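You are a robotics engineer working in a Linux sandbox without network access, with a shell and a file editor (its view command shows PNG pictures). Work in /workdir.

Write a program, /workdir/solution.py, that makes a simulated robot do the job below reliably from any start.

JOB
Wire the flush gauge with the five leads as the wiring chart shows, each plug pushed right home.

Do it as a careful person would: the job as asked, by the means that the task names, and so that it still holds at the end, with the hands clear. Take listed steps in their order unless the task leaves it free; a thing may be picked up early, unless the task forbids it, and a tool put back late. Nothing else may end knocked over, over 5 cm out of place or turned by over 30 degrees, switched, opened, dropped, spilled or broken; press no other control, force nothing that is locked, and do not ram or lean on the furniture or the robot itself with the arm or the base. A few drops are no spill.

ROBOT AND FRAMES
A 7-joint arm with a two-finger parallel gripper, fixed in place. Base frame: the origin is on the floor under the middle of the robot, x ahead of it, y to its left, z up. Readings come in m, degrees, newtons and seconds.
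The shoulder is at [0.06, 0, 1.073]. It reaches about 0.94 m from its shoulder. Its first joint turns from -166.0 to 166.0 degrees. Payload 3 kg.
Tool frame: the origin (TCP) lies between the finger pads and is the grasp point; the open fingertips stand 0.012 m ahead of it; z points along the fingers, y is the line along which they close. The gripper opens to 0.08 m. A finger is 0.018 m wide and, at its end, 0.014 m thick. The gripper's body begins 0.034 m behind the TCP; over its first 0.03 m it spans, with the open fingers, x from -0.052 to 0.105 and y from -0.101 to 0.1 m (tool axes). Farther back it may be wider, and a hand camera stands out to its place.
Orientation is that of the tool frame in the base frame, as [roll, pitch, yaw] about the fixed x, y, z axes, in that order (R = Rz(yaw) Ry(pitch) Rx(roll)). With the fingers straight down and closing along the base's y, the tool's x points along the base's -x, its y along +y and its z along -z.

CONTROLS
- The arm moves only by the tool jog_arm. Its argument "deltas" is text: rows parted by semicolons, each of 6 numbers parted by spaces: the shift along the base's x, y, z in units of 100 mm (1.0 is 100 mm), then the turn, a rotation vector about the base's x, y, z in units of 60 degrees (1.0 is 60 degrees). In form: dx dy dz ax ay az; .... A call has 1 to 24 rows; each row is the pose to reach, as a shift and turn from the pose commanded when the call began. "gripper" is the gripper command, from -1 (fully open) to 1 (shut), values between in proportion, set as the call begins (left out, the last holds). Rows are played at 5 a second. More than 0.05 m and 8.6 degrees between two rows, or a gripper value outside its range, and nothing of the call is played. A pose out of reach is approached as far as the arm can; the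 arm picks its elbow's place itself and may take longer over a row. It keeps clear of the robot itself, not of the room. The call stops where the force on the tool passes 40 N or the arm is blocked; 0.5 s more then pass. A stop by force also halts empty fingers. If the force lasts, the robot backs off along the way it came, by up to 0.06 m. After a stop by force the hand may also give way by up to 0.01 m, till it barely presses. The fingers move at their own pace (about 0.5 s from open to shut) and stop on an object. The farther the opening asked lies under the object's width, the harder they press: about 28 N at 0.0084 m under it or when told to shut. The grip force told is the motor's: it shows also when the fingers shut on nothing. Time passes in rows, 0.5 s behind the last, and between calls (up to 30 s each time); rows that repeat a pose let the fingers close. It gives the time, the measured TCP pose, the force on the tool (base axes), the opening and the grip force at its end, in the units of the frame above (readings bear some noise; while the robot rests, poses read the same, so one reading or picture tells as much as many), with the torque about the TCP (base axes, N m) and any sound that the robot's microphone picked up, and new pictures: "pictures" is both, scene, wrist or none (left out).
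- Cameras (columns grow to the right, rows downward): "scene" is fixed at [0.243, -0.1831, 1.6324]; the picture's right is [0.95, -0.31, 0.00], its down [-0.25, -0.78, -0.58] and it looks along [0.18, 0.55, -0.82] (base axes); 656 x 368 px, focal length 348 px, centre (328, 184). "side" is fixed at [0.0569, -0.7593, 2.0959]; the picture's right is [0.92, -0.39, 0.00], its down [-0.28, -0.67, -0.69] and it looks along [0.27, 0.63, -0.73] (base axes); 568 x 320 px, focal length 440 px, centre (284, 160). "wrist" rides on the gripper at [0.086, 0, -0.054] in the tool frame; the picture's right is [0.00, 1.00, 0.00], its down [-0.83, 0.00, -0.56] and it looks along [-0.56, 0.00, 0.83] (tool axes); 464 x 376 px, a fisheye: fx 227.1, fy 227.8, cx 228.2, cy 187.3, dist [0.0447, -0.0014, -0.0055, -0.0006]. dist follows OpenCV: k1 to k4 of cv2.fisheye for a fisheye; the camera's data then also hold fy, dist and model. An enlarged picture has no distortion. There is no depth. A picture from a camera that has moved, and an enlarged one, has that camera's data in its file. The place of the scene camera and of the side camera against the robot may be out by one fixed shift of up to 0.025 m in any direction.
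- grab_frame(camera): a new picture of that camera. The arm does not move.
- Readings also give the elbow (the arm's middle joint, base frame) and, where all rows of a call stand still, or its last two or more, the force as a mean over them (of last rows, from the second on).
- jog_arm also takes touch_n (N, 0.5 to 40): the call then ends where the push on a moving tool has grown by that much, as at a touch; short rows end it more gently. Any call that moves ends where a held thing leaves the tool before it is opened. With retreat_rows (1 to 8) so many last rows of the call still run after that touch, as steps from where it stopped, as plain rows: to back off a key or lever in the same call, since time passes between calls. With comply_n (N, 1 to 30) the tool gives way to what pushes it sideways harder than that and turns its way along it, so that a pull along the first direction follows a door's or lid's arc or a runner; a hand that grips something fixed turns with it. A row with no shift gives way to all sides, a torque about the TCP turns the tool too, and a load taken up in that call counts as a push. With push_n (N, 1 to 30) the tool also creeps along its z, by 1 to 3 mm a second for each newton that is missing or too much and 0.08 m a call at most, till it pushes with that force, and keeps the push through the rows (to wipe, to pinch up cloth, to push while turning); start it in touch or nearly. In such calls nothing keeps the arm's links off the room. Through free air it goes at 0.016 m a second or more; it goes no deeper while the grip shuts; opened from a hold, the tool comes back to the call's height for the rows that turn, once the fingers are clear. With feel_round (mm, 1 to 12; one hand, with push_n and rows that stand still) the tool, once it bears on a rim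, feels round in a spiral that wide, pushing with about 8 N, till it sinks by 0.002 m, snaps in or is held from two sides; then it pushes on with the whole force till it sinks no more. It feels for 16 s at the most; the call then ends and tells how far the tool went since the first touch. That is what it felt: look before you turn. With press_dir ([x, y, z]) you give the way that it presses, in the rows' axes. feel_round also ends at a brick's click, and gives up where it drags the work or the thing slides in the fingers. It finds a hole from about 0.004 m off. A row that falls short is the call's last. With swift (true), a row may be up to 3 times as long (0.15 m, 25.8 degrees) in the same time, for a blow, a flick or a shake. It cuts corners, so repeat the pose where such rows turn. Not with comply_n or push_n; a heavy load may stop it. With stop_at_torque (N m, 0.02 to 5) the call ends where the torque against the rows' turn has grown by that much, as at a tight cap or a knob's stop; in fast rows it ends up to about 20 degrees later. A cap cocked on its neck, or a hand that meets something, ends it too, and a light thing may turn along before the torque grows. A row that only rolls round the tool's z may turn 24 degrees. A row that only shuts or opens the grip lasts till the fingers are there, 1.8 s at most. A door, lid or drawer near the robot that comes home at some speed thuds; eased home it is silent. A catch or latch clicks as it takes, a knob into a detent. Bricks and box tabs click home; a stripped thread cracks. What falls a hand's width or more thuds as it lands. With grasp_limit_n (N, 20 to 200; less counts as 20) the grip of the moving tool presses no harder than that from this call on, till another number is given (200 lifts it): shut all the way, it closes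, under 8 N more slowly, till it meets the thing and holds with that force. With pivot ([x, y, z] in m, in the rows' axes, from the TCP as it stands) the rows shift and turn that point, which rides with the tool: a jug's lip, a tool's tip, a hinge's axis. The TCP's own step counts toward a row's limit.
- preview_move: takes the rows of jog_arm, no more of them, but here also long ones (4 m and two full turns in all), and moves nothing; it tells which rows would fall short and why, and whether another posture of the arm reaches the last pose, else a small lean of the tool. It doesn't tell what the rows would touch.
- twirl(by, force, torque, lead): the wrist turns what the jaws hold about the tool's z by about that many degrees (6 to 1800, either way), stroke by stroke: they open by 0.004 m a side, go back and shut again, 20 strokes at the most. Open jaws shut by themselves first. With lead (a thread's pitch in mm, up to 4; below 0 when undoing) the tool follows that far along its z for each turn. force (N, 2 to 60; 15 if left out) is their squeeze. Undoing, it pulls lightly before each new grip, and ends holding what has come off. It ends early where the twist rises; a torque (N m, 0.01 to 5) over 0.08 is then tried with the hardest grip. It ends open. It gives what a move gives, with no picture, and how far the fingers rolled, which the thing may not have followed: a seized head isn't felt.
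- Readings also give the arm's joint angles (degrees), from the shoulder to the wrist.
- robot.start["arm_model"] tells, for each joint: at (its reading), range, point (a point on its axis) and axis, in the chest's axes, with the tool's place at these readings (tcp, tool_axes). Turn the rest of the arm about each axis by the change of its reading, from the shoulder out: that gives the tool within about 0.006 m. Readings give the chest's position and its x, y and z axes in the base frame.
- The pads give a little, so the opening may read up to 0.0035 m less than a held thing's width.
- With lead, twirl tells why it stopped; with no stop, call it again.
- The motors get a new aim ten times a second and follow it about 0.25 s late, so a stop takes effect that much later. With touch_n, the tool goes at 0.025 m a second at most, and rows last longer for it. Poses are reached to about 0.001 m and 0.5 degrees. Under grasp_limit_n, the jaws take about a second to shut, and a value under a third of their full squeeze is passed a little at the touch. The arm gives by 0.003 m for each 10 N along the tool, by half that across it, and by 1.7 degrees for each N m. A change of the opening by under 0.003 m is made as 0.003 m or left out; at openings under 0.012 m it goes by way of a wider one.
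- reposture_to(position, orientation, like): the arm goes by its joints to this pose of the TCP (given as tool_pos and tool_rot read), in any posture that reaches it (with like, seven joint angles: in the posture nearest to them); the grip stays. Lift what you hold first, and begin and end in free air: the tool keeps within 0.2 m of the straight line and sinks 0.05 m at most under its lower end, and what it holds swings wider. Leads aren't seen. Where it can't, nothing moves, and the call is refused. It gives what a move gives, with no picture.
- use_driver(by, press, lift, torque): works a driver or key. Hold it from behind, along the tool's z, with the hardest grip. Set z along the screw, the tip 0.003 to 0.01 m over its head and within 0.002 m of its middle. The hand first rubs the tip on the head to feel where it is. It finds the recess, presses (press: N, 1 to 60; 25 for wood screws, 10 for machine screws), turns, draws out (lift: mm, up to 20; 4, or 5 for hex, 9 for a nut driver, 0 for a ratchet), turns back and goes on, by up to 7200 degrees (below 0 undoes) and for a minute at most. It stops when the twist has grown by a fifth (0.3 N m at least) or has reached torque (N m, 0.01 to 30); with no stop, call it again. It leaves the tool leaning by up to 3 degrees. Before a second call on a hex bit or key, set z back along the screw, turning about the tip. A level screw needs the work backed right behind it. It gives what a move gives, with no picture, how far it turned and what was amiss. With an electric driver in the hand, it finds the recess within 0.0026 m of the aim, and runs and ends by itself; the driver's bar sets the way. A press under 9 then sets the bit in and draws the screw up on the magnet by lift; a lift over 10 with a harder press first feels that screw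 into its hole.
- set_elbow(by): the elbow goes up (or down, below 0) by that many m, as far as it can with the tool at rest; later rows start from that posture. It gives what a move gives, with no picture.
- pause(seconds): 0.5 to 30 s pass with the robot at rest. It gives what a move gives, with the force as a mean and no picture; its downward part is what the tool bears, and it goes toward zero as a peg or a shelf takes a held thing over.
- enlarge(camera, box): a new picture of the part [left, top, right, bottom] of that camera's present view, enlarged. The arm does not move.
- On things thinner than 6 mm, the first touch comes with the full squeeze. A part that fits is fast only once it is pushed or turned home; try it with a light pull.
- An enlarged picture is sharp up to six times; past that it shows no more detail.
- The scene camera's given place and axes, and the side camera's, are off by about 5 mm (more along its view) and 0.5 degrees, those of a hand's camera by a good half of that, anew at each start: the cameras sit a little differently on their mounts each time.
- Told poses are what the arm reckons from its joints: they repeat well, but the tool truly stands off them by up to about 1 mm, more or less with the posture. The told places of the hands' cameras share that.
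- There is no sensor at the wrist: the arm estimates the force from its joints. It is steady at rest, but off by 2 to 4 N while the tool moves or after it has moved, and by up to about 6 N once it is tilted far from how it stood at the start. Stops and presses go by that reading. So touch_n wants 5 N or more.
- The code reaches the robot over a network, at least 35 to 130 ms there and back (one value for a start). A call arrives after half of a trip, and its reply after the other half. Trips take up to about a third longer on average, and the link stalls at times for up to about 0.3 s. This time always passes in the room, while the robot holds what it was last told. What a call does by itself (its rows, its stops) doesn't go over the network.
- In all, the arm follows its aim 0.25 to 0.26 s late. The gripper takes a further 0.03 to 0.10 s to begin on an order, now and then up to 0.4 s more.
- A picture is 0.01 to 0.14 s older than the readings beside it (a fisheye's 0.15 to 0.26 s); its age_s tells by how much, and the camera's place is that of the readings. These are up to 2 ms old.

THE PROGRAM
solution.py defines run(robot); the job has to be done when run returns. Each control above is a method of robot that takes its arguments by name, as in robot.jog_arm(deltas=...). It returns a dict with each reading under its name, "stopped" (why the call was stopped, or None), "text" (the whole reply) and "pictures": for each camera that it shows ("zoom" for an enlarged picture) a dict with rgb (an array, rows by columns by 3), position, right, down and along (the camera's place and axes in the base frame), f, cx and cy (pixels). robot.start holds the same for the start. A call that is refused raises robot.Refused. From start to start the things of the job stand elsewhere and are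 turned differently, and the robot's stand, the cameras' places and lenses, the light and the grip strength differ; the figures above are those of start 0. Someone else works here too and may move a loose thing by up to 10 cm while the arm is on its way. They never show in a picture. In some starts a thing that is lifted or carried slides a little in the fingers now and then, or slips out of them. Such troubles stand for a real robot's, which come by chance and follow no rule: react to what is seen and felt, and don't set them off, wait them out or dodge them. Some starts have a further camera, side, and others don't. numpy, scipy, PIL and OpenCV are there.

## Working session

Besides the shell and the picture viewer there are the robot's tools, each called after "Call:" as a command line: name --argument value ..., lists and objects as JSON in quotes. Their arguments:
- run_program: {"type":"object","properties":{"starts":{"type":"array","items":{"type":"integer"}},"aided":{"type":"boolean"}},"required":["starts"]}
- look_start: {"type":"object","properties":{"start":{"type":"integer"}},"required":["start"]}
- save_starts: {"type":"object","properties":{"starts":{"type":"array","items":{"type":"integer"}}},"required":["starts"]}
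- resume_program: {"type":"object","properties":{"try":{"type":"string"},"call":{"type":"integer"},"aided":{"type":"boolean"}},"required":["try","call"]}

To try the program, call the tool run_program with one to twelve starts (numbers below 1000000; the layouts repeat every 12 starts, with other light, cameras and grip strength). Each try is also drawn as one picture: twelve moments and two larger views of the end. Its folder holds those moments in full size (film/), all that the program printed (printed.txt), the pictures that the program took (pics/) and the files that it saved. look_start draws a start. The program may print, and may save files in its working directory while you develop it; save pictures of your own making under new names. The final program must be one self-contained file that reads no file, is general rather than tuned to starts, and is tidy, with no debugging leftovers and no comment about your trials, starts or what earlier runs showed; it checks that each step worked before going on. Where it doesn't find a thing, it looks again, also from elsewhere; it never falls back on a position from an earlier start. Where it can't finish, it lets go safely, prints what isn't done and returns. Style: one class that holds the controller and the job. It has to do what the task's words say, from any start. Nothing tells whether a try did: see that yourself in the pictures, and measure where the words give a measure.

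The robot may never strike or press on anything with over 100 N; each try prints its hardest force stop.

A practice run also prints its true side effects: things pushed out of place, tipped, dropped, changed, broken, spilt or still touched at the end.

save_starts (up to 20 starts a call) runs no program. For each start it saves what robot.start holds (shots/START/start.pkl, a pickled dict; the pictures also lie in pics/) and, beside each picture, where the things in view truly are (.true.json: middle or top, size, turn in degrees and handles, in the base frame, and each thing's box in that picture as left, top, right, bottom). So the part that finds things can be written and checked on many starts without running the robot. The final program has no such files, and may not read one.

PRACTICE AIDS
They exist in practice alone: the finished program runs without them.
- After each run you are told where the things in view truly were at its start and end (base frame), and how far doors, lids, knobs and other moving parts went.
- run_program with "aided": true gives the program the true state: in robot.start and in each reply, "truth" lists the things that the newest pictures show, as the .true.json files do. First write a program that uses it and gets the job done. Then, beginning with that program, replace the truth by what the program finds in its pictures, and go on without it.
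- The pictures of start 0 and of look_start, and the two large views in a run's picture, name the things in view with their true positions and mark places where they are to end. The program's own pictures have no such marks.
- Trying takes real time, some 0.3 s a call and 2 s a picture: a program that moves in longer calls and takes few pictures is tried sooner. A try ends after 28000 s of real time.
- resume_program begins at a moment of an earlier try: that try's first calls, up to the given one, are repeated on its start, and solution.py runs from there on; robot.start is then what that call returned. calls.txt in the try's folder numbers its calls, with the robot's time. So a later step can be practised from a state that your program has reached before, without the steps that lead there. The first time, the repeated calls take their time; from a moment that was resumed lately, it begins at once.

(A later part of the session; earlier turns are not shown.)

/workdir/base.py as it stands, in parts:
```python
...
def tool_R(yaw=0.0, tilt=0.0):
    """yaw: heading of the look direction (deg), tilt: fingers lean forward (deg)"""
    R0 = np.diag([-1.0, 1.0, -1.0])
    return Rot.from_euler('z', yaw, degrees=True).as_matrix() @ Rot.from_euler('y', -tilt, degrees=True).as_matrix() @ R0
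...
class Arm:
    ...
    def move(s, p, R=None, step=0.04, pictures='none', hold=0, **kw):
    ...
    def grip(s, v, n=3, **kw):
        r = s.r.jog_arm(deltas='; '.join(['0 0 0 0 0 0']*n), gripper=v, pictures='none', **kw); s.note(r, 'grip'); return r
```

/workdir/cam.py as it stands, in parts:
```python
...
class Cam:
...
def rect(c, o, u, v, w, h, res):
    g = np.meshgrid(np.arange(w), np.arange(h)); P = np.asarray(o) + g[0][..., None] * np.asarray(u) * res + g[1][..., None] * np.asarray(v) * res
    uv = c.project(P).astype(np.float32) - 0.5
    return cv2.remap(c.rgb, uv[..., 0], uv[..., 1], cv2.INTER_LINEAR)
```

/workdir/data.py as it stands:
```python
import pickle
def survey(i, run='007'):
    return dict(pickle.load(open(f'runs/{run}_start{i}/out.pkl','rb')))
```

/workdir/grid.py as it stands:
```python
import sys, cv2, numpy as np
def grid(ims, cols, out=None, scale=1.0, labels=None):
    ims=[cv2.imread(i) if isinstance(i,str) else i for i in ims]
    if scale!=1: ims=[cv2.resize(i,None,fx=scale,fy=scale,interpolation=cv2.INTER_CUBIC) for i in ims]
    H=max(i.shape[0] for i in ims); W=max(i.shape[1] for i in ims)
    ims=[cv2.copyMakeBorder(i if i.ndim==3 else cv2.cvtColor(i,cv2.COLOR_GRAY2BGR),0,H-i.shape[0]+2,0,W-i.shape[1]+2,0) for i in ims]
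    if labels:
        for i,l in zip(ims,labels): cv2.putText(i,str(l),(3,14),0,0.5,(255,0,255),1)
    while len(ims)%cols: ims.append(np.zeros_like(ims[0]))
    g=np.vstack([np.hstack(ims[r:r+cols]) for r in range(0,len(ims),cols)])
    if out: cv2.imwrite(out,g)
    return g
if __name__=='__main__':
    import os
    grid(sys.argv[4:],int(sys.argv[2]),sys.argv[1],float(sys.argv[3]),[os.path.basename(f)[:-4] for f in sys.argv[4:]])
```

View /workdir/v/a.png

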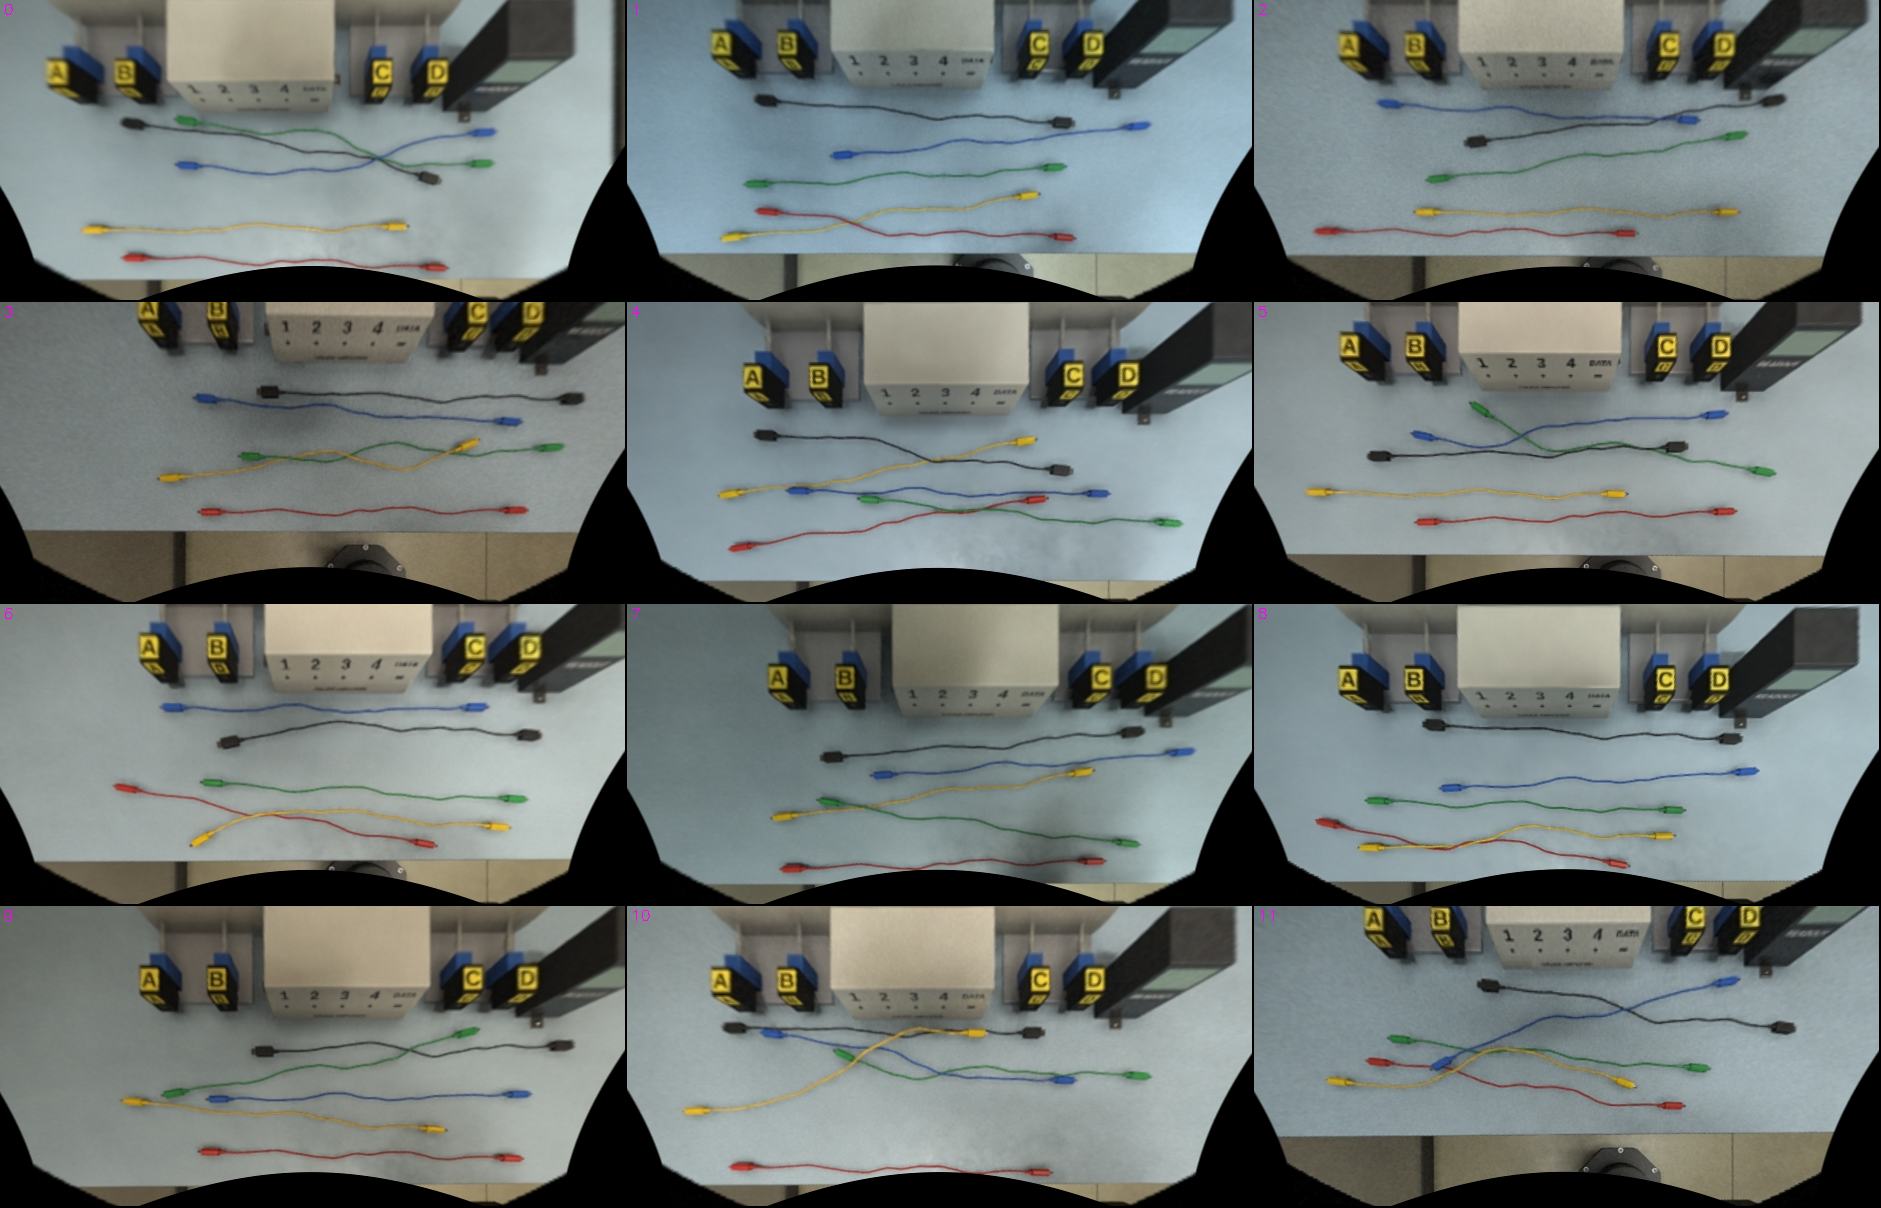

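View /workdir/v/b.png

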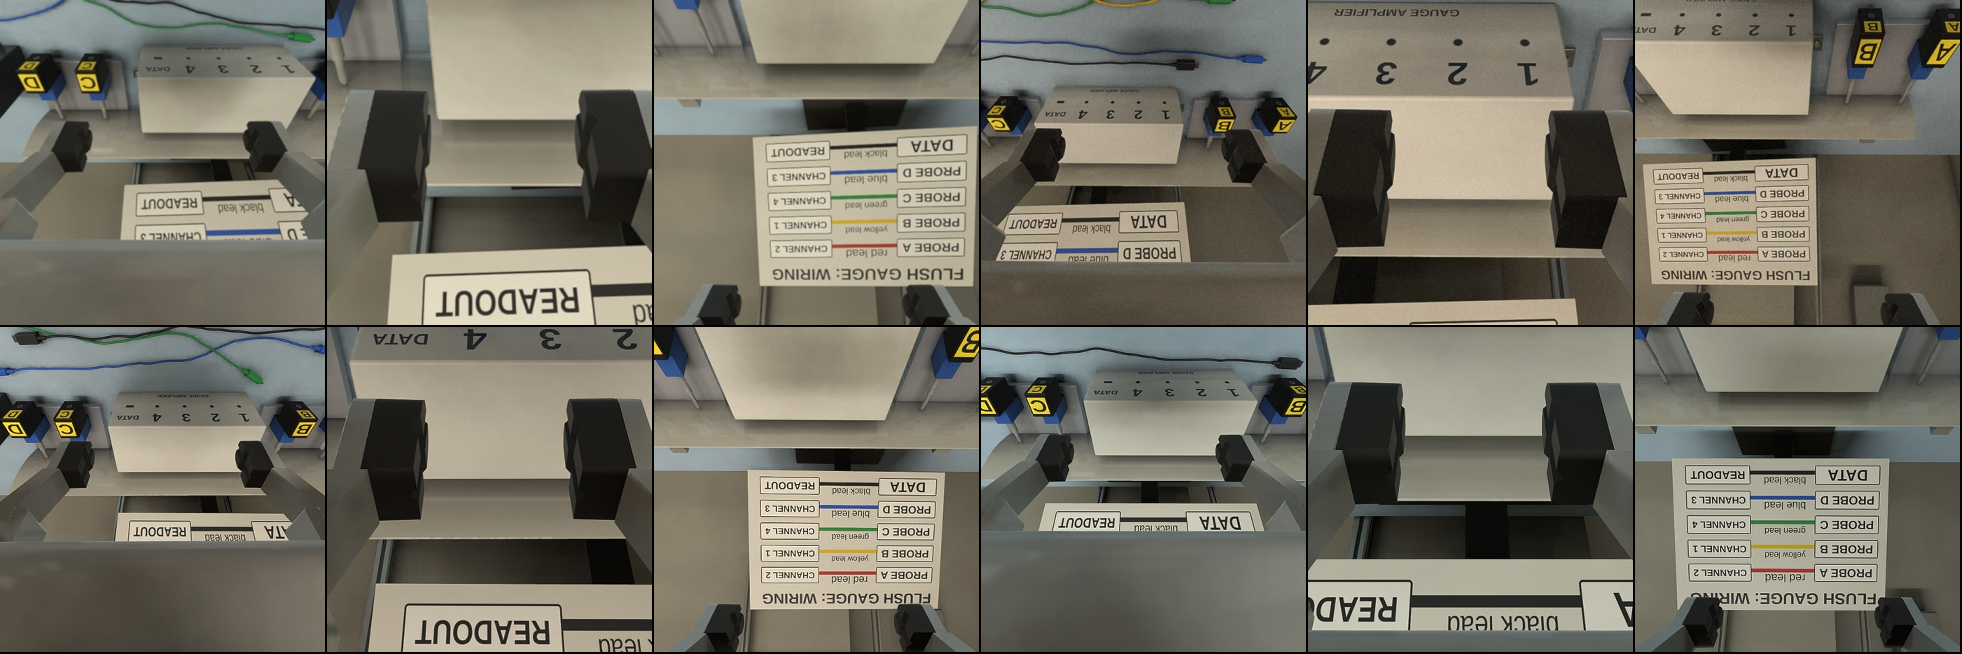

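```bash
cd /workdir; python3 - <<'E'
from cam import *
from grid import grid
from data import survey
from scipy.spatial.transform import Rotation as Rot
np.set_printoptions(precision=4,suppress=True)
ims=[]
for i in (3,8):
    s=survey(i)
    im=s['f30']['pictures']['zoom']['rgb'][40:360,:,::-1]
    ims.append(np.clip(255*(im/255.)**0.5,0,255).astype(np.uint8))
grid(ims,2,'v/a.png',2)
for i in range(12):
    s=survey(i); r=s['overM']; c=Cam(r['pictures']['wrist'])
    R=Rot.from_euler('xyz',r['tool_rot'],degrees=True).as_matrix()
    print(i,R.T@(c.o-r['tool_pos']),(c.A@R)[2],(c.A@R)[0],r['gripper_width'],list(s['f30'].keys()), {k:v for k,v in s['f30']['pictures']['zoom'].items() if k in('f','cx','cy')})
E
```

```text
0 [ 0.0864 -0.     -0.054 ] [-0.5624 -0.0002  0.8269] [0.0008 1.     0.0008] 0.0799 ['stopped', 'text', '3.15 times; it has an f, cx and cy of its own', 'truth', 'pictures'] {'f': 715.7, 'cx': 232.6, 'cy': -103.5}
1 [ 0.0857  0.0002 -0.054 ] [-0.5635 -0.0015  0.8261] [-0.0014  1.      0.0009] 0.08 ['stopped', 'text', '3.15 times; it has an f, cx and cy of its own', 'truth', 'pictures'] {'f': 715.7, 'cx': 232.6, 'cy': -103.5}
2 [ 0.0865  0.0005 -0.0538] [-0.5609  0.0001  0.8279] [0.0004 1.     0.0001] 0.0799 ['stopped', 'text', '3.15 times; it has an f, cx and cy of its own', 'truth', 'pictures'] {'f': 715.7, 'cx': 232.6, 'cy': -103.5}
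3 [ 0.0855  0.0002 -0.0538] [-0.5629 -0.0009  0.8265] [-0.0019  1.     -0.0002] 0.0801 ['stopped', 'text', '3.15 times; it has an f, cx and cy of its own', 'truth', 'pictures'] {'f': 715.7, 'cx': 232.6, 'cy': -103.5}
4 [ 0.0863 -0.0003 -0.054 ] [-0.5627  0.0009  0.8266] [-0.0004  1.     -0.0014] 0.0799 ['stopped', 'text', '3.15 times; it has an f, cx and cy of its own', 'truth', 'pictures'] {'f': 715.7, 'cx': 232.6, 'cy': -103.5}
5 [ 0.0861 -0.0006 -0.0539] [-0.5625 -0.0002  0.8268] [-0.0006  1.     -0.0002] 0.0799 ['stopped', 'text', '3.15 times; it has an f, cx and cy of its own', 'truth', 'pictures'] {'f': 715.7, 'cx': 232.6, 'cy': -103.5}
6 [ 0.0861 -0.0004 -0.0542] [-0.5617 -0.      0.8274] [0.0011 1.     0.0008] 0.08 ['stopped', 'text', '3.15 times; it has an f, cx and cy of its own', 'truth', 'pictures'] {'f': 715.7, 'cx': 232.6, 'cy': -103.5}
7 [ 0.0857 -0.0006 -0.054 ] [-0.5621 -0.0006  0.8271] [-0.001   1.      0.0001] 0.08 ['stopped', 'text', '3.15 times; it has an f, cx and cy of its own', 'truth', 'pictures'] {'f': 715.7, 'cx': 232.6, 'cy': -103.5}
8 [ 0.0857 -0.0002 -0.0538] [-0.5632  0.0008  0.8263] [0.0021 1.     0.0004] 0.08 ['stopped', 'text', '3.15 times; it has an f, cx and cy of its own', 'truth', 'pictures'] {'f': 715.7, 'cx': 232.6, 'cy': -103.5}
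9 [ 0.0858  0.0007 -0.054 ] [-0.5615  0.0012  0.8275] [ 0.0013  1.     -0.0006] 0.0801 ['stopped', 'text', '3.15 times; it has an f, cx and cy of its own', 'truth', 'pictures'] {'f': 715.7, 'cx': 232.6, 'cy': -103.5}
10 [ 0.0864 -0.0003 -0.0542] [-0.5622 -0.0001  0.827 ] [-0.0008  1.     -0.0005] 0.0801 ['stopped', 'text', '3.15 times; it has an f, cx and cy of its own', 'truth', 'pictures'] {'f': 715.7, 'cx': 232.6, 'cy': -103.5}
11 [ 0.0859  0.0004 -0.0541] [-0.5625  0.0008  0.8268] [ 0.0007  1.     -0.0005] 0.08 ['stopped', 'text', '3.15 times; it has an f, cx and cy of its own', 'truth', 'pictures'] {'f': 715.7, 'cx': 232.6, 'cy': -103.5}
```

View /workdir/v/a.png

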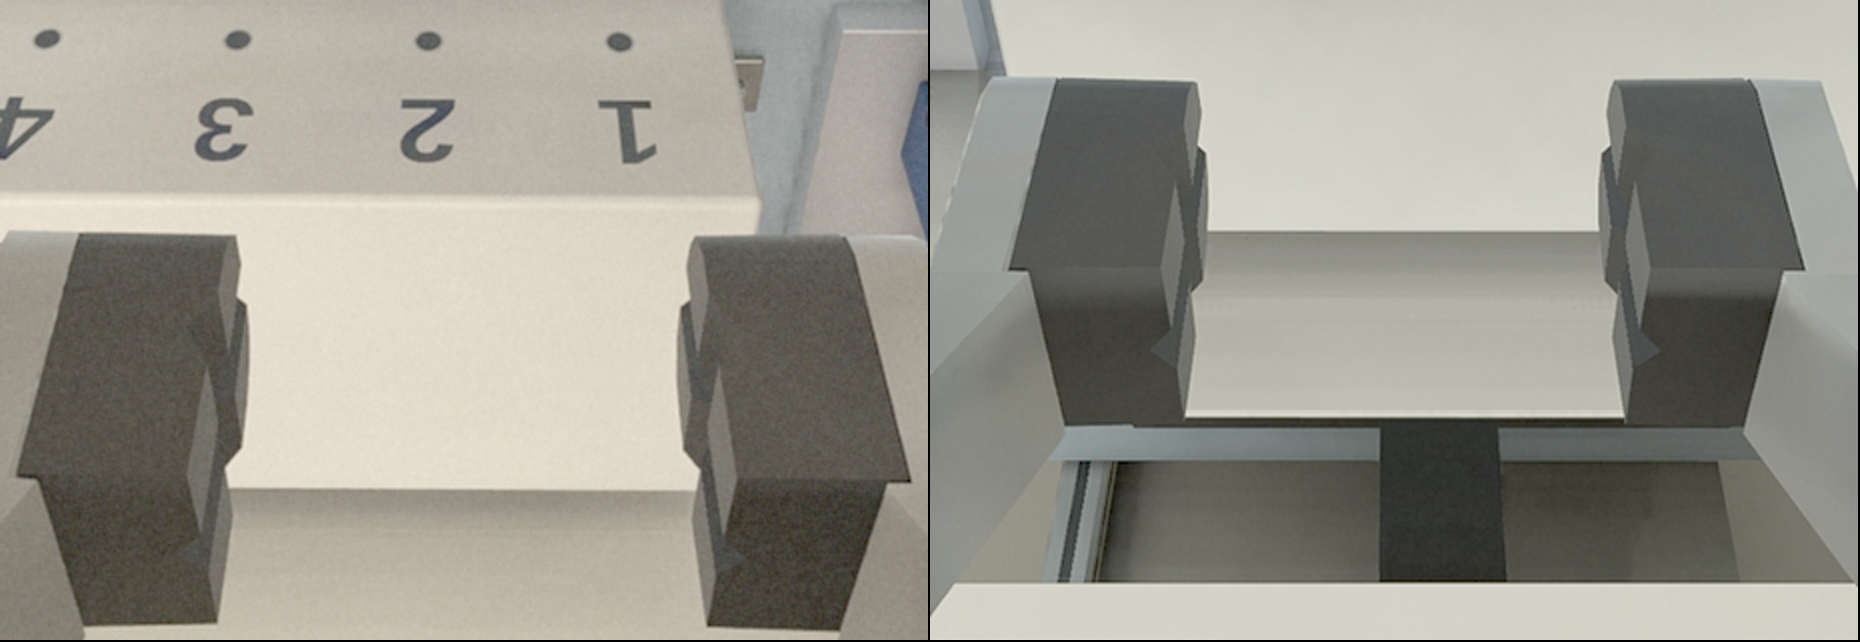

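```bash
cd /workdir; python3 - <<'E'
from cam import *
from grid import grid
from data import survey
from scipy.spatial.transform import Rotation as Rot
np.set_printoptions(precision=2,suppress=True,linewidth=200)
for i in (0,5):
  s=survey(i)
  for k in ('over','overR','overM','overL','chart'):
    r=s[k]; c=Cam(r['pictures']['wrist'])
    R=Rot.from_euler('xyz',r['tool_rot'],degrees=True).as_matrix()
    print(i,1000*R.T@(c.o-r['tool_pos']),1000*(c.A@R)[2], 1000*(c.o-r['tool_pos']))
for i in range(12):
    s=survey(i); r=s['overM']; c=Cam(r['pictures']['wrist'])
    T=r['truth']; T=T['things'] if isinstance(T,dict) else T
    im=rect(c,[0.54,0.7,0.745],[0,-1,0],[-1,0,0],400,100,0.002).reshape(-1,3).astype(float)
    tab=np.median(im[im.sum(1)>0],0)
    line=f'{i} table {tab} '
    for col in ('red','yellow','green','blue','black'):
        P=[t['centre'] for t in T if t['name']==col+' plug']
        vals=[]
        for p in P:
            pa=rect(c,np.array(p)+[0.012,0.012,0],[0,-1,0],[-1,0,0],24,24,0.001).reshape(-1,3).astype(float)
            d=np.abs(np.log((pa+3)/tab)).sum(1); vals.append(np.median(pa[np.argsort(-d)[:120]],0))
        v=np.log((np.mean(vals,0)+3)/tab); line+=f'| {col[:3]} {np.array([v[0]-v[1],v[2]-v[1],v.max()])}'
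    print(line)
E
```

```text
0 [ 86.8    0.05 -54.3 ] [-562.8     0.01  826.6 ] [-86.8  -0.1  54.3]
0 [ 86.8    0.05 -53.9 ] [-562.5    -0.08  826.8 ] [-86.8  -0.1  53.9]
0 [ 86.4   -0.05 -54.  ] [-562.38   -0.21  826.88] [-86.4  -0.2  54. ]
0 [ 86.6    0.25 -54.1 ] [-562.31    0.02  826.92] [-86.6   0.1  54.1]
0 [ 86.69  -0.   -54.59] [-562.24    1.61  826.97] [-101.5    0.   -13.9]
5 [ 85.9  -0.6 -54. ] [-562.54   -0.43  826.77] [-85.9  -0.6  54. ]
5 [ 85.9  -0.4 -53.8] [-562.5     0.23  826.8 ] [-85.9  -0.4  53.8]
5 [ 86.1  -0.6 -53.9] [-562.5    -0.16  826.8 ] [-86.1  -0.6  53.9]
5 [ 86.   -0.5 -54. ] [-562.32   -0.44  826.92] [-86.   -0.5  54. ]
5 [ 86.1   -0.55 -53.94] [-562.33   -1.31  826.91] [-100.6   -1.   -14.2]
0 table [133. 146. 146.] | red [ 0.09  0.   -3.79]| yel [ 0.28 -0.99 -0.69]| gre [-0.67 -0.6  -0.37]| blu [-0.36  0.53 -0.2 ]| bla [ 0.08 -0.07 -1.28]
1 table [120. 144. 156.] | red [ 1.05 -0.13 -0.11]| yel [ 0.29 -1.26 -0.28]| gre [-0.69 -0.57 -0.28]| blu [-0.39  0.54 -0.14]| bla [ 0.04 -0.02 -1.39]
2 table [111. 124. 126.] | red [ 0.97 -0.15 -0.87]| yel [ 0.3  -1.5   0.24]| gre [-0.74 -0.61 -0.24]| blu [-0.39  0.55 -0.16]| bla [ 0.08 -0.05 -1.36]
3 table [134. 140. 136.] | red [ 1.17 -0.17 -0.68]| yel [ 0.3  -1.64  0.3 ]| gre [-0.69 -0.6  -1.09]| blu [-0.4   0.52 -0.29]| bla [ 0.04 -0.06 -1.72]
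4 table [129. 144. 150.] | red [ 1.   -0.12 -0.98]| yel [ 0.29 -1.73  0.42]| gre [-0.64 -0.52 -1.09]| blu [-0.34  0.47 -0.37]| bla [ 0.09 -0.05 -1.41]
5 table [118. 125. 125.] | red [ 1.15 -0.15  0.02]| yel [ 0.28 -1.52 -0.43]| gre [-0.7  -0.58 -0.32]| blu [-0.43  0.55 -0.11]| bla [ 0.09 -0.07 -1.19]
6 table [141. 147. 144.] | red [ 1.11 -0.18 -0.11]| yel [ 0.28 -1.66  0.29]| gre [-0.7  -0.6  -0.39]| blu [-0.38  0.51 -0.19]| bla [ 0.05 -0.08 -1.41]
7 table [114. 129. 129.] | red [ 0.12  0.   -3.64]| yel [ 0.31 -1.55  0.33]| gre [-0.74 -0.6  -1.1 ]| blu [-0.32  0.5  -0.87]| bla [ 0.09 -0.05 -1.28]
8 table [128. 145. 150.] | red [ 0.12 -0.03 -3.75]| yel [ 0.29 -1.69 -0.42]| gre [-0.69 -0.6  -0.38]| blu [-0.39  0.52 -0.1 ]| bla [ 0.06 -0.06 -1.19]
9 table [124. 129. 122.] | red [ 0.59 -0.19 -1.35]| yel [ 0.28 -1.49  0.26]| gre [-0.7  -0.6  -0.25]| blu [-0.35  0.54 -0.9 ]| bla [ 0.12 -0.06 -1.99]
10 table [147. 156. 154.] | red [ 0.06  0.01 -3.89]| yel [ 0.27 -1.52 -0.39]| gre [-0.68 -0.58 -0.31]| blu [-0.29  0.25 -0.55]| bla [ 0.07 -0.06 -1.25]
11 table [146. 159. 162.] | red [ 1.12 -0.14 -0.06]| yel [ 0.28 -1.65  0.29]| gre [-0.74 -0.61 -0.28]| blu [-0.3  0.5 -0.3]| bla [ 0.   -0.01 -1.46]
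```

```bash
cd /workdir; cat > coarse.py <<'E'
import itertools
from scipy import ndimage
CHROMA = {'red': (1.1, -0.15), 'yellow': (0.29, -1.55), 'green': (-0.7, -0.6), 'blue': (-0.38, 0.52)}
def chroma(rgb, ref):
    L = np.log((rgb.astype(np.float32) + 4) / ref)
    return np.stack([L[..., 0] - L[..., 1], L[..., 2] - L[..., 1]], -1), L.max(-1)
def labels(c):
    res = 0.002; o = np.array([c.o[0] + 0.6, c.o[1] + 0.7, 0.82])
    im = rect(c, o, [0, -1, 0], [-1, 0, 0], 700, 300, res)
    ref = np.median(c.rgb[60:240, 80:-80].reshape(-1, 3), 0)
    ch, br = chroma(im, ref)
    yel = (ch[..., 1] < -0.7) & (ch[..., 0] > -0.1) & (ch[..., 0] < 0.6) & (br > -0.6)
    m = cv2.morphologyEx(yel.astype(np.uint8), cv2.MORPH_CLOSE, np.ones((5, 5)))
    m = cv2.morphologyEx(m, cv2.MORPH_OPEN, np.ones((9, 9)))
    n, lab, st, cen = cv2.connectedComponentsWithStats(m)
    out = []
    for k in range(1, n):
        ring = cv2.dilate((lab == k).astype(np.uint8), np.ones((7, 7))) > 0
        dark = (br[ring & (lab != k)] < -0.6).mean()
        if dark > 0.25: out.append(o + res * np.array([-(st[k, 1] + 8), -cen[k, 0], 0]))
    return np.array(sorted(out, key=lambda p: -p[1]))
E
python3 - <<'E'
from cam import *
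exec(open('coarse.py').read())
from data import survey
np.set_printoptions(precision=3,suppress=True,linewidth=200)
for i in range(12):
    s=survey(i); L=labels(Cam(s['over']['pictures']['wrist'])); print(i,L[:,0],L[:,1],np.diff(L[:,1]))
E
cat base.py cam.py coarse.py > solution.py; cat >> solution.py <<'E'

def run(robot):
    a = Arm(robot)
    a.note = lambda *x: None
    out = []
    def keep(tag, r):
        out.append((tag, {k: v for k, v in r.items()})); return r
    r = keep('over', a.move([0.42, 0.30, 1.10], tool_R(0, 0), hold=2, pictures='wrist'))
    L = labels(Cam(r['pictures']['wrist'])); x = L[:, 0].mean() - 0.02; y = L[1:3, 1].mean()
    def view(tag, target, h, th, dist, half):
        R = tool_R(h, th); along = R @ np.array([-0.5625, 0, 0.8268])
        cam = np.array(target) - along * dist
        p = cam - R @ np.array([0.086, 0, -0.054])
        r = keep(tag + 'p', a.move(p, R, hold=3))
        keep(tag, robot.enlarge(camera='wrist', box=[228 - half, 187 - half, 228 + half, 187 + half]))
    view('padbg', [x - 0.15, y, 0.74], 0, 0, 0.25, 60)
    for w in (-1, -0.25, 0.5):
        keep('w%g' % w, a.grip(w, 4)); keep('pad%g' % w, robot.enlarge(camera='wrist', box=[118, 200, 338, 340] if w < 0 else [168, 220, 288, 340]))
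    a.grip(-1)
    for k, dy in enumerate(np.arange(0.32, -0.45, -0.08)):
        view('st%d' % k, [x, y + dy, 0.79], 0, 15, 0.22, 100)
    for k, (h, th, d) in enumerate([(0, 30, 0.16), (35, 20, 0.22), (-35, 20, 0.22), (0, 0, 0.25), (0, 20, 0.16)]):
        view('ba%d' % k, [x, y, 0.79], h, th, d, 100)
    pickle.dump(out, open('out.pkl', 'wb'))
E
```

```text
0 [0.581 0.583 0.583 0.583] [0.709 0.601 0.184 0.093] [-0.109 -0.417 -0.091]
1 [0.628 0.628 0.63  0.626] [0.651 0.543 0.135 0.046] [-0.107 -0.409 -0.089]
2 [0.625 0.627 0.627 0.627] [0.649 0.542 0.13  0.04 ] [-0.107 -0.412 -0.09 ]
3 [0.695 0.693 0.687 0.685] [ 0.563  0.451  0.028 -0.063] [-0.112 -0.423 -0.091]
4 [0.578 0.578 0.582 0.584] [ 0.599  0.491  0.079 -0.013] [-0.108 -0.412 -0.092]
5 [0.63  0.628 0.628 0.628] [0.648 0.541 0.134 0.044] [-0.107 -0.407 -0.09 ]
6 [0.632 0.632 0.63  0.624] [ 0.561  0.451  0.033 -0.058] [-0.111 -0.418 -0.091]
7 [0.58  0.58  0.582 0.582] [ 0.558  0.449  0.033 -0.057] [-0.109 -0.416 -0.09 ]
8 [0.577 0.577 0.579 0.579] [0.651 0.543 0.135 0.046] [-0.109 -0.408 -0.089]
9 [0.582 0.582 0.584 0.584] [ 0.561  0.451  0.036 -0.055] [-0.11  -0.415 -0.091]
10 [0.58  0.58  0.582 0.582] [0.651 0.543 0.133 0.043] [-0.108 -0.41  -0.09 ]
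11 [0.68  0.68  0.684 0.686] [ 0.609  0.501  0.088 -0.001] [-0.108 -0.413 -0.089]
```

Call:
run_program --starts '[0,3,5,7,8,11]' --aided true

```text
start 0: the program ran to its end; ended at 45 s after 40 calls; force stops 0; side effects: none; picture: runs/008_start0/film.png
truly, at the start (base frame, m): red lead middle [0.256, 0.347, 0.743]; red plug middle [0.265, 0.643, 0.747], turned -2.0 degrees; red plug middle [0.246, 0.052, 0.747], turned 178.0 degrees; yellow lead middle [0.323, 0.425, 0.743]; yellow plug middle [0.321, 0.721, 0.747], turned 1.0 degrees; yellow plug middle [0.327, 0.13, 0.747], turned -180.0 degrees; green lead middle [0.491, 0.25, 0.743]; green plug middle [0.536, 0.54, 0.747], turned -9.0 degrees; green plug middle [0.451, -0.038, 0.747], turned -179.0 degrees; blue lead middle [0.459, 0.246, 0.743]; blue plug middle [0.448, 0.538, 0.747], turned -3.0 degrees; blue plug middle [0.512, -0.042, 0.747], turned -176.0 degrees; black lead middle [0.489, 0.352, 0.743]; black plug middle [0.53, 0.645, 0.746], turned -7.0 degrees; black plug middle [0.423, 0.066, 0.746], turned 162.0 degrees
truly, at the end (base frame, m): red lead middle [0.256, 0.347, 0.743]; red plug middle [0.246, 0.052, 0.747], turned 178.0 degrees; yellow lead middle [0.323, 0.425, 0.743]; yellow plug middle [0.327, 0.13, 0.747], turned -180.0 degrees; green lead middle [0.491, 0.25, 0.743]; green plug middle [0.536, 0.54, 0.747], turned -9.0 degrees; green plug middle [0.451, -0.038, 0.747], turned -179.0 degrees; blue lead middle [0.459, 0.246, 0.743]; blue plug middle [0.448, 0.538, 0.747], turned -3.0 degrees; blue plug middle [0.512, -0.042, 0.747], turned -176.0 degrees; black lead middle [0.489, 0.352, 0.743]; black plug middle [0.53, 0.645, 0.746],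 turned -7.0 degrees; black plug middle [0.423, 0.066, 0.746], turned 162.0 degrees; wiring chart middle [0.861, 0.437, 0.946], turned -86.0 degrees

start 3: the program ran to its end; ended at 43 s after 40 calls; force stops 0; side effects: none; picture: runs/008_start3/film.png
truly, at the start (base frame, m): red lead middle [0.361, 0.194, 0.743]; red plug middle [0.358, 0.49, 0.747], turned 1.0 degrees; red plug middle [0.364, -0.101, 0.747], turned -180.0 degrees; yellow lead middle [0.456, 0.277, 0.743]; yellow plug middle [0.424, 0.568, 0.747], turned 6.0 degrees; yellow plug middle [0.491, -0.008, 0.747], turned -156.0 degrees; green lead middle [0.477, 0.121, 0.743]; green plug middle [0.466, 0.414, 0.748], turned -2.0 degrees; green plug middle [0.487, -0.172, 0.747], turned -175.0 degrees; blue lead middle [0.558, 0.206, 0.743]; blue plug middle [0.578, 0.501, 0.747], turned -4.0 degrees; blue plug middle [0.538, -0.09, 0.747], turned 176.0 degrees; black lead middle [0.589, 0.082, 0.743]; black plug middle [0.593, 0.377, 0.746], turned -1.0 degrees; black plug middle [0.584, -0.214, 0.746], turned 179.0 degrees
truly, at the end (base frame, m): red lead middle [0.361, 0.194, 0.743]; red plug middle [0.358, 0.49, 0.747], turned 1.0 degrees; red plug middle [0.364, -0.101, 0.747], turned -180.0 degrees; yellow lead middle [0.456, 0.277, 0.743]; yellow plug middle [0.424, 0.568, 0.747], turned 6.0 degrees; yellow plug middle [0.491, -0.008, 0.747], turned -156.0 degrees; green lead middle [0.477, 0.121, 0.743]; green plug middle [0.466, 0.414, 0.748], turned -2.0 degrees; green plug middle [0.487, -0.172, 0.747], turned -175.0 degrees; blue lead middle [0.558, 0.206, 0.743]; blue plug middle [0.578, 0.501, 0.747], turned -4.0 degrees; blue plug middle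 [0.538, -0.09, 0.747], turned 176.0 degrees; black lead middle [0.589, 0.082, 0.743]; black plug middle [0.593, 0.377, 0.746], turned -1.0 degrees; black plug middle [0.584, -0.214, 0.746], turned 179.0 degrees; wiring chart middle [0.965, 0.186, 0.946], turned -86.0 degrees

start 5: the program ran to its end; ended at 46 s after 40 calls; force stops 0; side effects: none; picture: runs/008_start5/film.png
truly, at the start (base frame, m): red lead middle [0.349, 0.278, 0.743]; red plug middle [0.337, 0.573, 0.747], turned 2.0 degrees; red plug middle [0.36, -0.018, 0.747], turned -178.0 degrees; yellow lead middle [0.395, 0.495, 0.743]; yellow plug middle [0.397, 0.791, 0.747], turned 0.0 degrees; yellow plug middle [0.395, 0.2, 0.747], turned 180.0 degrees; green lead middle [0.487, 0.194, 0.743]; green plug middle [0.564, 0.469, 0.747], turned -33.0 degrees; green plug middle [0.441, -0.095, 0.747], turned 168.0 degrees; blue lead middle [0.528, 0.294, 0.743]; blue plug middle [0.51, 0.583, 0.747], turned -12.0 degrees; blue plug middle [0.555, 0.0, 0.747], turned -175.0 degrees; black lead middle [0.48, 0.375, 0.743]; black plug middle [0.47, 0.67, 0.746], turned 2.0 degrees; black plug middle [0.49, 0.08, 0.747], turned -178.0 degrees
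truly, at the end (base frame, m): red lead middle [0.349, 0.278, 0.743]; red plug middle [0.337, 0.573, 0.747], turned 2.0 degrees; red plug middle [0.36, -0.018, 0.747], turned -178.0 degrees; yellow lead middle [0.395, 0.495, 0.743]; yellow plug middle [0.397, 0.791, 0.747], turned 0.0 degrees; yellow plug middle [0.395, 0.2, 0.747], turned 180.0 degrees; green lead middle [0.487, 0.194, 0.743]; green plug middle [0.564, 0.469, 0.747], turned -33.0 degrees; green plug middle [0.441, -0.095, 0.747], turned 168.0 degrees; blue lead middle [0.528, 0.294, 0.743]; blue plug middle [0.51, 0.583, 0.747], turned -12.0 degrees; blue plug middle [0.555, 0.0, 0.747], turned -175.0 degrees; black lead middle [0.48, 0.375, 0.743]; black plug middle [0.47, 0.67, 0.746], turned 2.0 degrees; black plug middle [0.49, 0.08, 0.747], turned -178.0 degrees; wiring chart middle [0.901, 0.416, 0.946], turned -91.0 degrees

start 7: the program ran to its end; ended at 46 s after 40 calls; force stops 0; side effects: none; picture: runs/008_start7/film.png
truly, at the start (base frame, m): red lead middle [0.26, 0.288, 0.743]; red plug middle [0.253, 0.584, 0.747], turned 1.0 degrees; red plug middle [0.267, -0.008, 0.747], turned -179.0 degrees; yellow lead middle [0.399, 0.308, 0.743]; yellow plug middle [0.357, 0.601, 0.747], turned 8.0 degrees; yellow plug middle [0.443, 0.016, 0.747], turned -172.0 degrees; green lead middle [0.341, 0.219, 0.743]; green plug middle [0.385, 0.511, 0.748], turned -9.0 degrees; green plug middle [0.303, -0.075, 0.747], turned 173.0 degrees; blue lead middle [0.46, 0.111, 0.743]; blue plug middle [0.438, 0.406, 0.747], turned 4.0 degrees; blue plug middle [0.483, -0.184, 0.747], turned -176.0 degrees; black lead middle [0.499, 0.21, 0.743]; black plug middle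 [0.474, 0.504, 0.746], turned 5.0 degrees; black plug middle [0.523, -0.085, 0.746], turned -175.0 degrees
truly, at the end (base frame, m): red lead middle [0.26, 0.288, 0.743]; red plug middle [0.253, 0.584, 0.747], turned 1.0 degrees; red plug middle [0.267, -0.008, 0.747], turned -179.0 degrees; yellow lead middle [0.399, 0.308, 0.743]; yellow plug middle [0.357, 0.601, 0.747], turned 8.0 degrees; yellow plug middle [0.443, 0.016, 0.747], turned -172.0 degrees; green lead middle [0.341, 0.219, 0.743]; green plug middle [0.385, 0.511, 0.748], turned -9.0 degrees; green plug middle [0.303, -0.075, 0.747], turned 173.0 degrees; blue lead middle [0.46, 0.111, 0.743]; blue plug middle [0.438, 0.406, 0.747], turned 4.0 degrees; blue plug middle [0.483, -0.184, 0.747], turned -176.0 degrees; black lead middle [0.499, 0.21, 0.743]; black plug middle [0.474, 0.504, 0.746], turned 5.0 degrees; black plug middle [0.523, -0.085, 0.746], turned -175.0 degrees; wiring chart middle [0.851, 0.269, 0.946], turned -92.0 degrees

start 8: the program ran to its end; ended at 46 s after 40 calls; force stops 0; side effects: none; picture: runs/008_start8/film.png
truly, at the start (base frame, m): red lead middle [0.297, 0.484, 0.743]; red plug middle [0.34, 0.773, 0.747], turned -15.0 degrees; red plug middle [0.259, 0.193, 0.747], turned 169.0 degrees; yellow lead middle [0.312, 0.394, 0.744]; yellow plug middle [0.292, 0.687, 0.747], turned 0.0 degrees; yellow plug middle [0.315, 0.102, 0.747], turned -180.0 degrees; green lead middle [0.376, 0.378, 0.743]; green plug middle [0.386, 0.673, 0.747], turned -2.0 degrees; green plug middle [0.367, 0.082, 0.747], turned 178.0 degrees; blue lead middle [0.428, 0.23, 0.743]; blue plug middle [0.412, 0.525, 0.747], turned 3.0 degrees; blue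 plug middle [0.445, -0.065, 0.747], turned -177.0 degrees; black lead middle [0.526, 0.263, 0.743]; black plug middle [0.538, 0.558, 0.746], turned -3.0 degrees; black plug middle [0.511, -0.032, 0.746], turned 177.0 degrees
truly, at the end (base frame, m): red lead middle [0.297, 0.484, 0.743]; red plug middle [0.34, 0.773, 0.747], turned -15.0 degrees; red plug middle [0.259, 0.193, 0.747], turned 169.0 degrees; yellow lead middle [0.312, 0.394, 0.744]; yellow plug middle [0.292, 0.687, 0.747], turned 0.0 degrees; yellow plug middle [0.315, 0.102, 0.747], turned -180.0 degrees; green lead middle [0.376, 0.378, 0.743]; green plug middle [0.386, 0.673, 0.747], turned -2.0 degrees; green plug middle [0.367, 0.082, 0.747], turned 178.0 degrees; blue lead middle [0.428, 0.23, 0.743]; blue plug middle [0.412, 0.525, 0.747], turned 3.0 degrees; blue plug middle [0.445, -0.065, 0.747], turned -177.0 degrees; black lead middle [0.526, 0.263, 0.743]; black plug middle [0.538, 0.558, 0.746], turned -3.0 degrees; black plug middle [0.511, -0.032, 0.746], turned 177.0 degrees; wiring chart middle [0.86, 0.315, 0.946], turned -90.0 degrees

start 11: the program ran to its end; ended at 44 s after 40 calls; force stops 0; side effects: none; picture: runs/008_start11/film.png
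truly, at the start (base frame, m): red lead middle [0.419, 0.375, 0.743]; red plug middle [0.467, 0.665, 0.747], turned -6.0 degrees; red plug middle [0.376, 0.084, 0.747], turned 178.0 degrees; yellow lead middle [0.453, 0.46, 0.744]; yellow plug middle [0.43, 0.745, 0.747], turned -7.0 degrees; yellow plug middle [0.423, 0.179, 0.747], turned 159.0 degrees; green lead middle [0.481, 0.328, 0.743]; green plug middle [0.512, 0.622, 0.747], turned -5.0 degrees; green plug middle [0.451, 0.034, 0.747], turned 174.0 degrees; blue lead middle [0.556, 0.262, 0.744]; blue plug middle [0.463, 0.539, 0.751], turned 29.0 degrees; blue plug middle [0.622, -0.025, 0.747], turned -171.0 degrees; black lead middle [0.572, 0.153, 0.743]; black plug middle [0.618, 0.443, 0.746], turned -7.0 degrees; black plug middle [0.53, -0.136, 0.746], turned 171.0 degrees
truly, at the end (base frame, m): red lead middle [0.419, 0.375, 0.743]; red plug middle [0.376, 0.084, 0.747], turned 178.0 degrees; yellow lead middle [0.453, 0.46, 0.744]; yellow plug middle [0.423, 0.179, 0.747], turned 159.0 degrees; green lead middle [0.481, 0.328, 0.743]; green plug middle [0.451, 0.034, 0.747], turned 174.0 degrees; blue lead middle [0.556, 0.262, 0.744]; blue plug middle [0.463, 0.539, 0.751], turned 29.0 degrees; blue plug middle [0.622, -0.025, 0.747], turned -171.0 degrees; black lead middle [0.572, 0.153, 0.743]; black plug middle [0.618, 0.443, 0.746], turned -7.0 degrees; black plug middle [0.53, -0.136, 0.746], turned 171.0 degrees; wiring chart middle [0.964, 0.237, 0.946], turned -86.0 degrees
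```

```bash
cd /workdir; python3 - <<'E'
from cam import *
from grid import grid
from data import survey
ims=[]
for i,x,y in ((0,0.555,0.393),(3,0.665,0.24),(7,0.555,0.24),(11,0.66,0.293)):
    s=survey(i,'008')
    for k,dy in ((0,0.32),(2,0.16),(5,-0.08),(7,-0.24),(9,-0.40)):
        c=Cam(s['st%d'%k]['pictures']['zoom'])
        im=rect(c,[x,y+dy+0.09,0.85],[0,-1,0],[0,0,-1],360,230,0.0005)[:,:,::-1]
        ims.append(np.clip(255*(im/255.)**0.7,0,255).astype(np.uint8))
grid(ims,5,'v/a.png')
E
```

```text
(no output)
```

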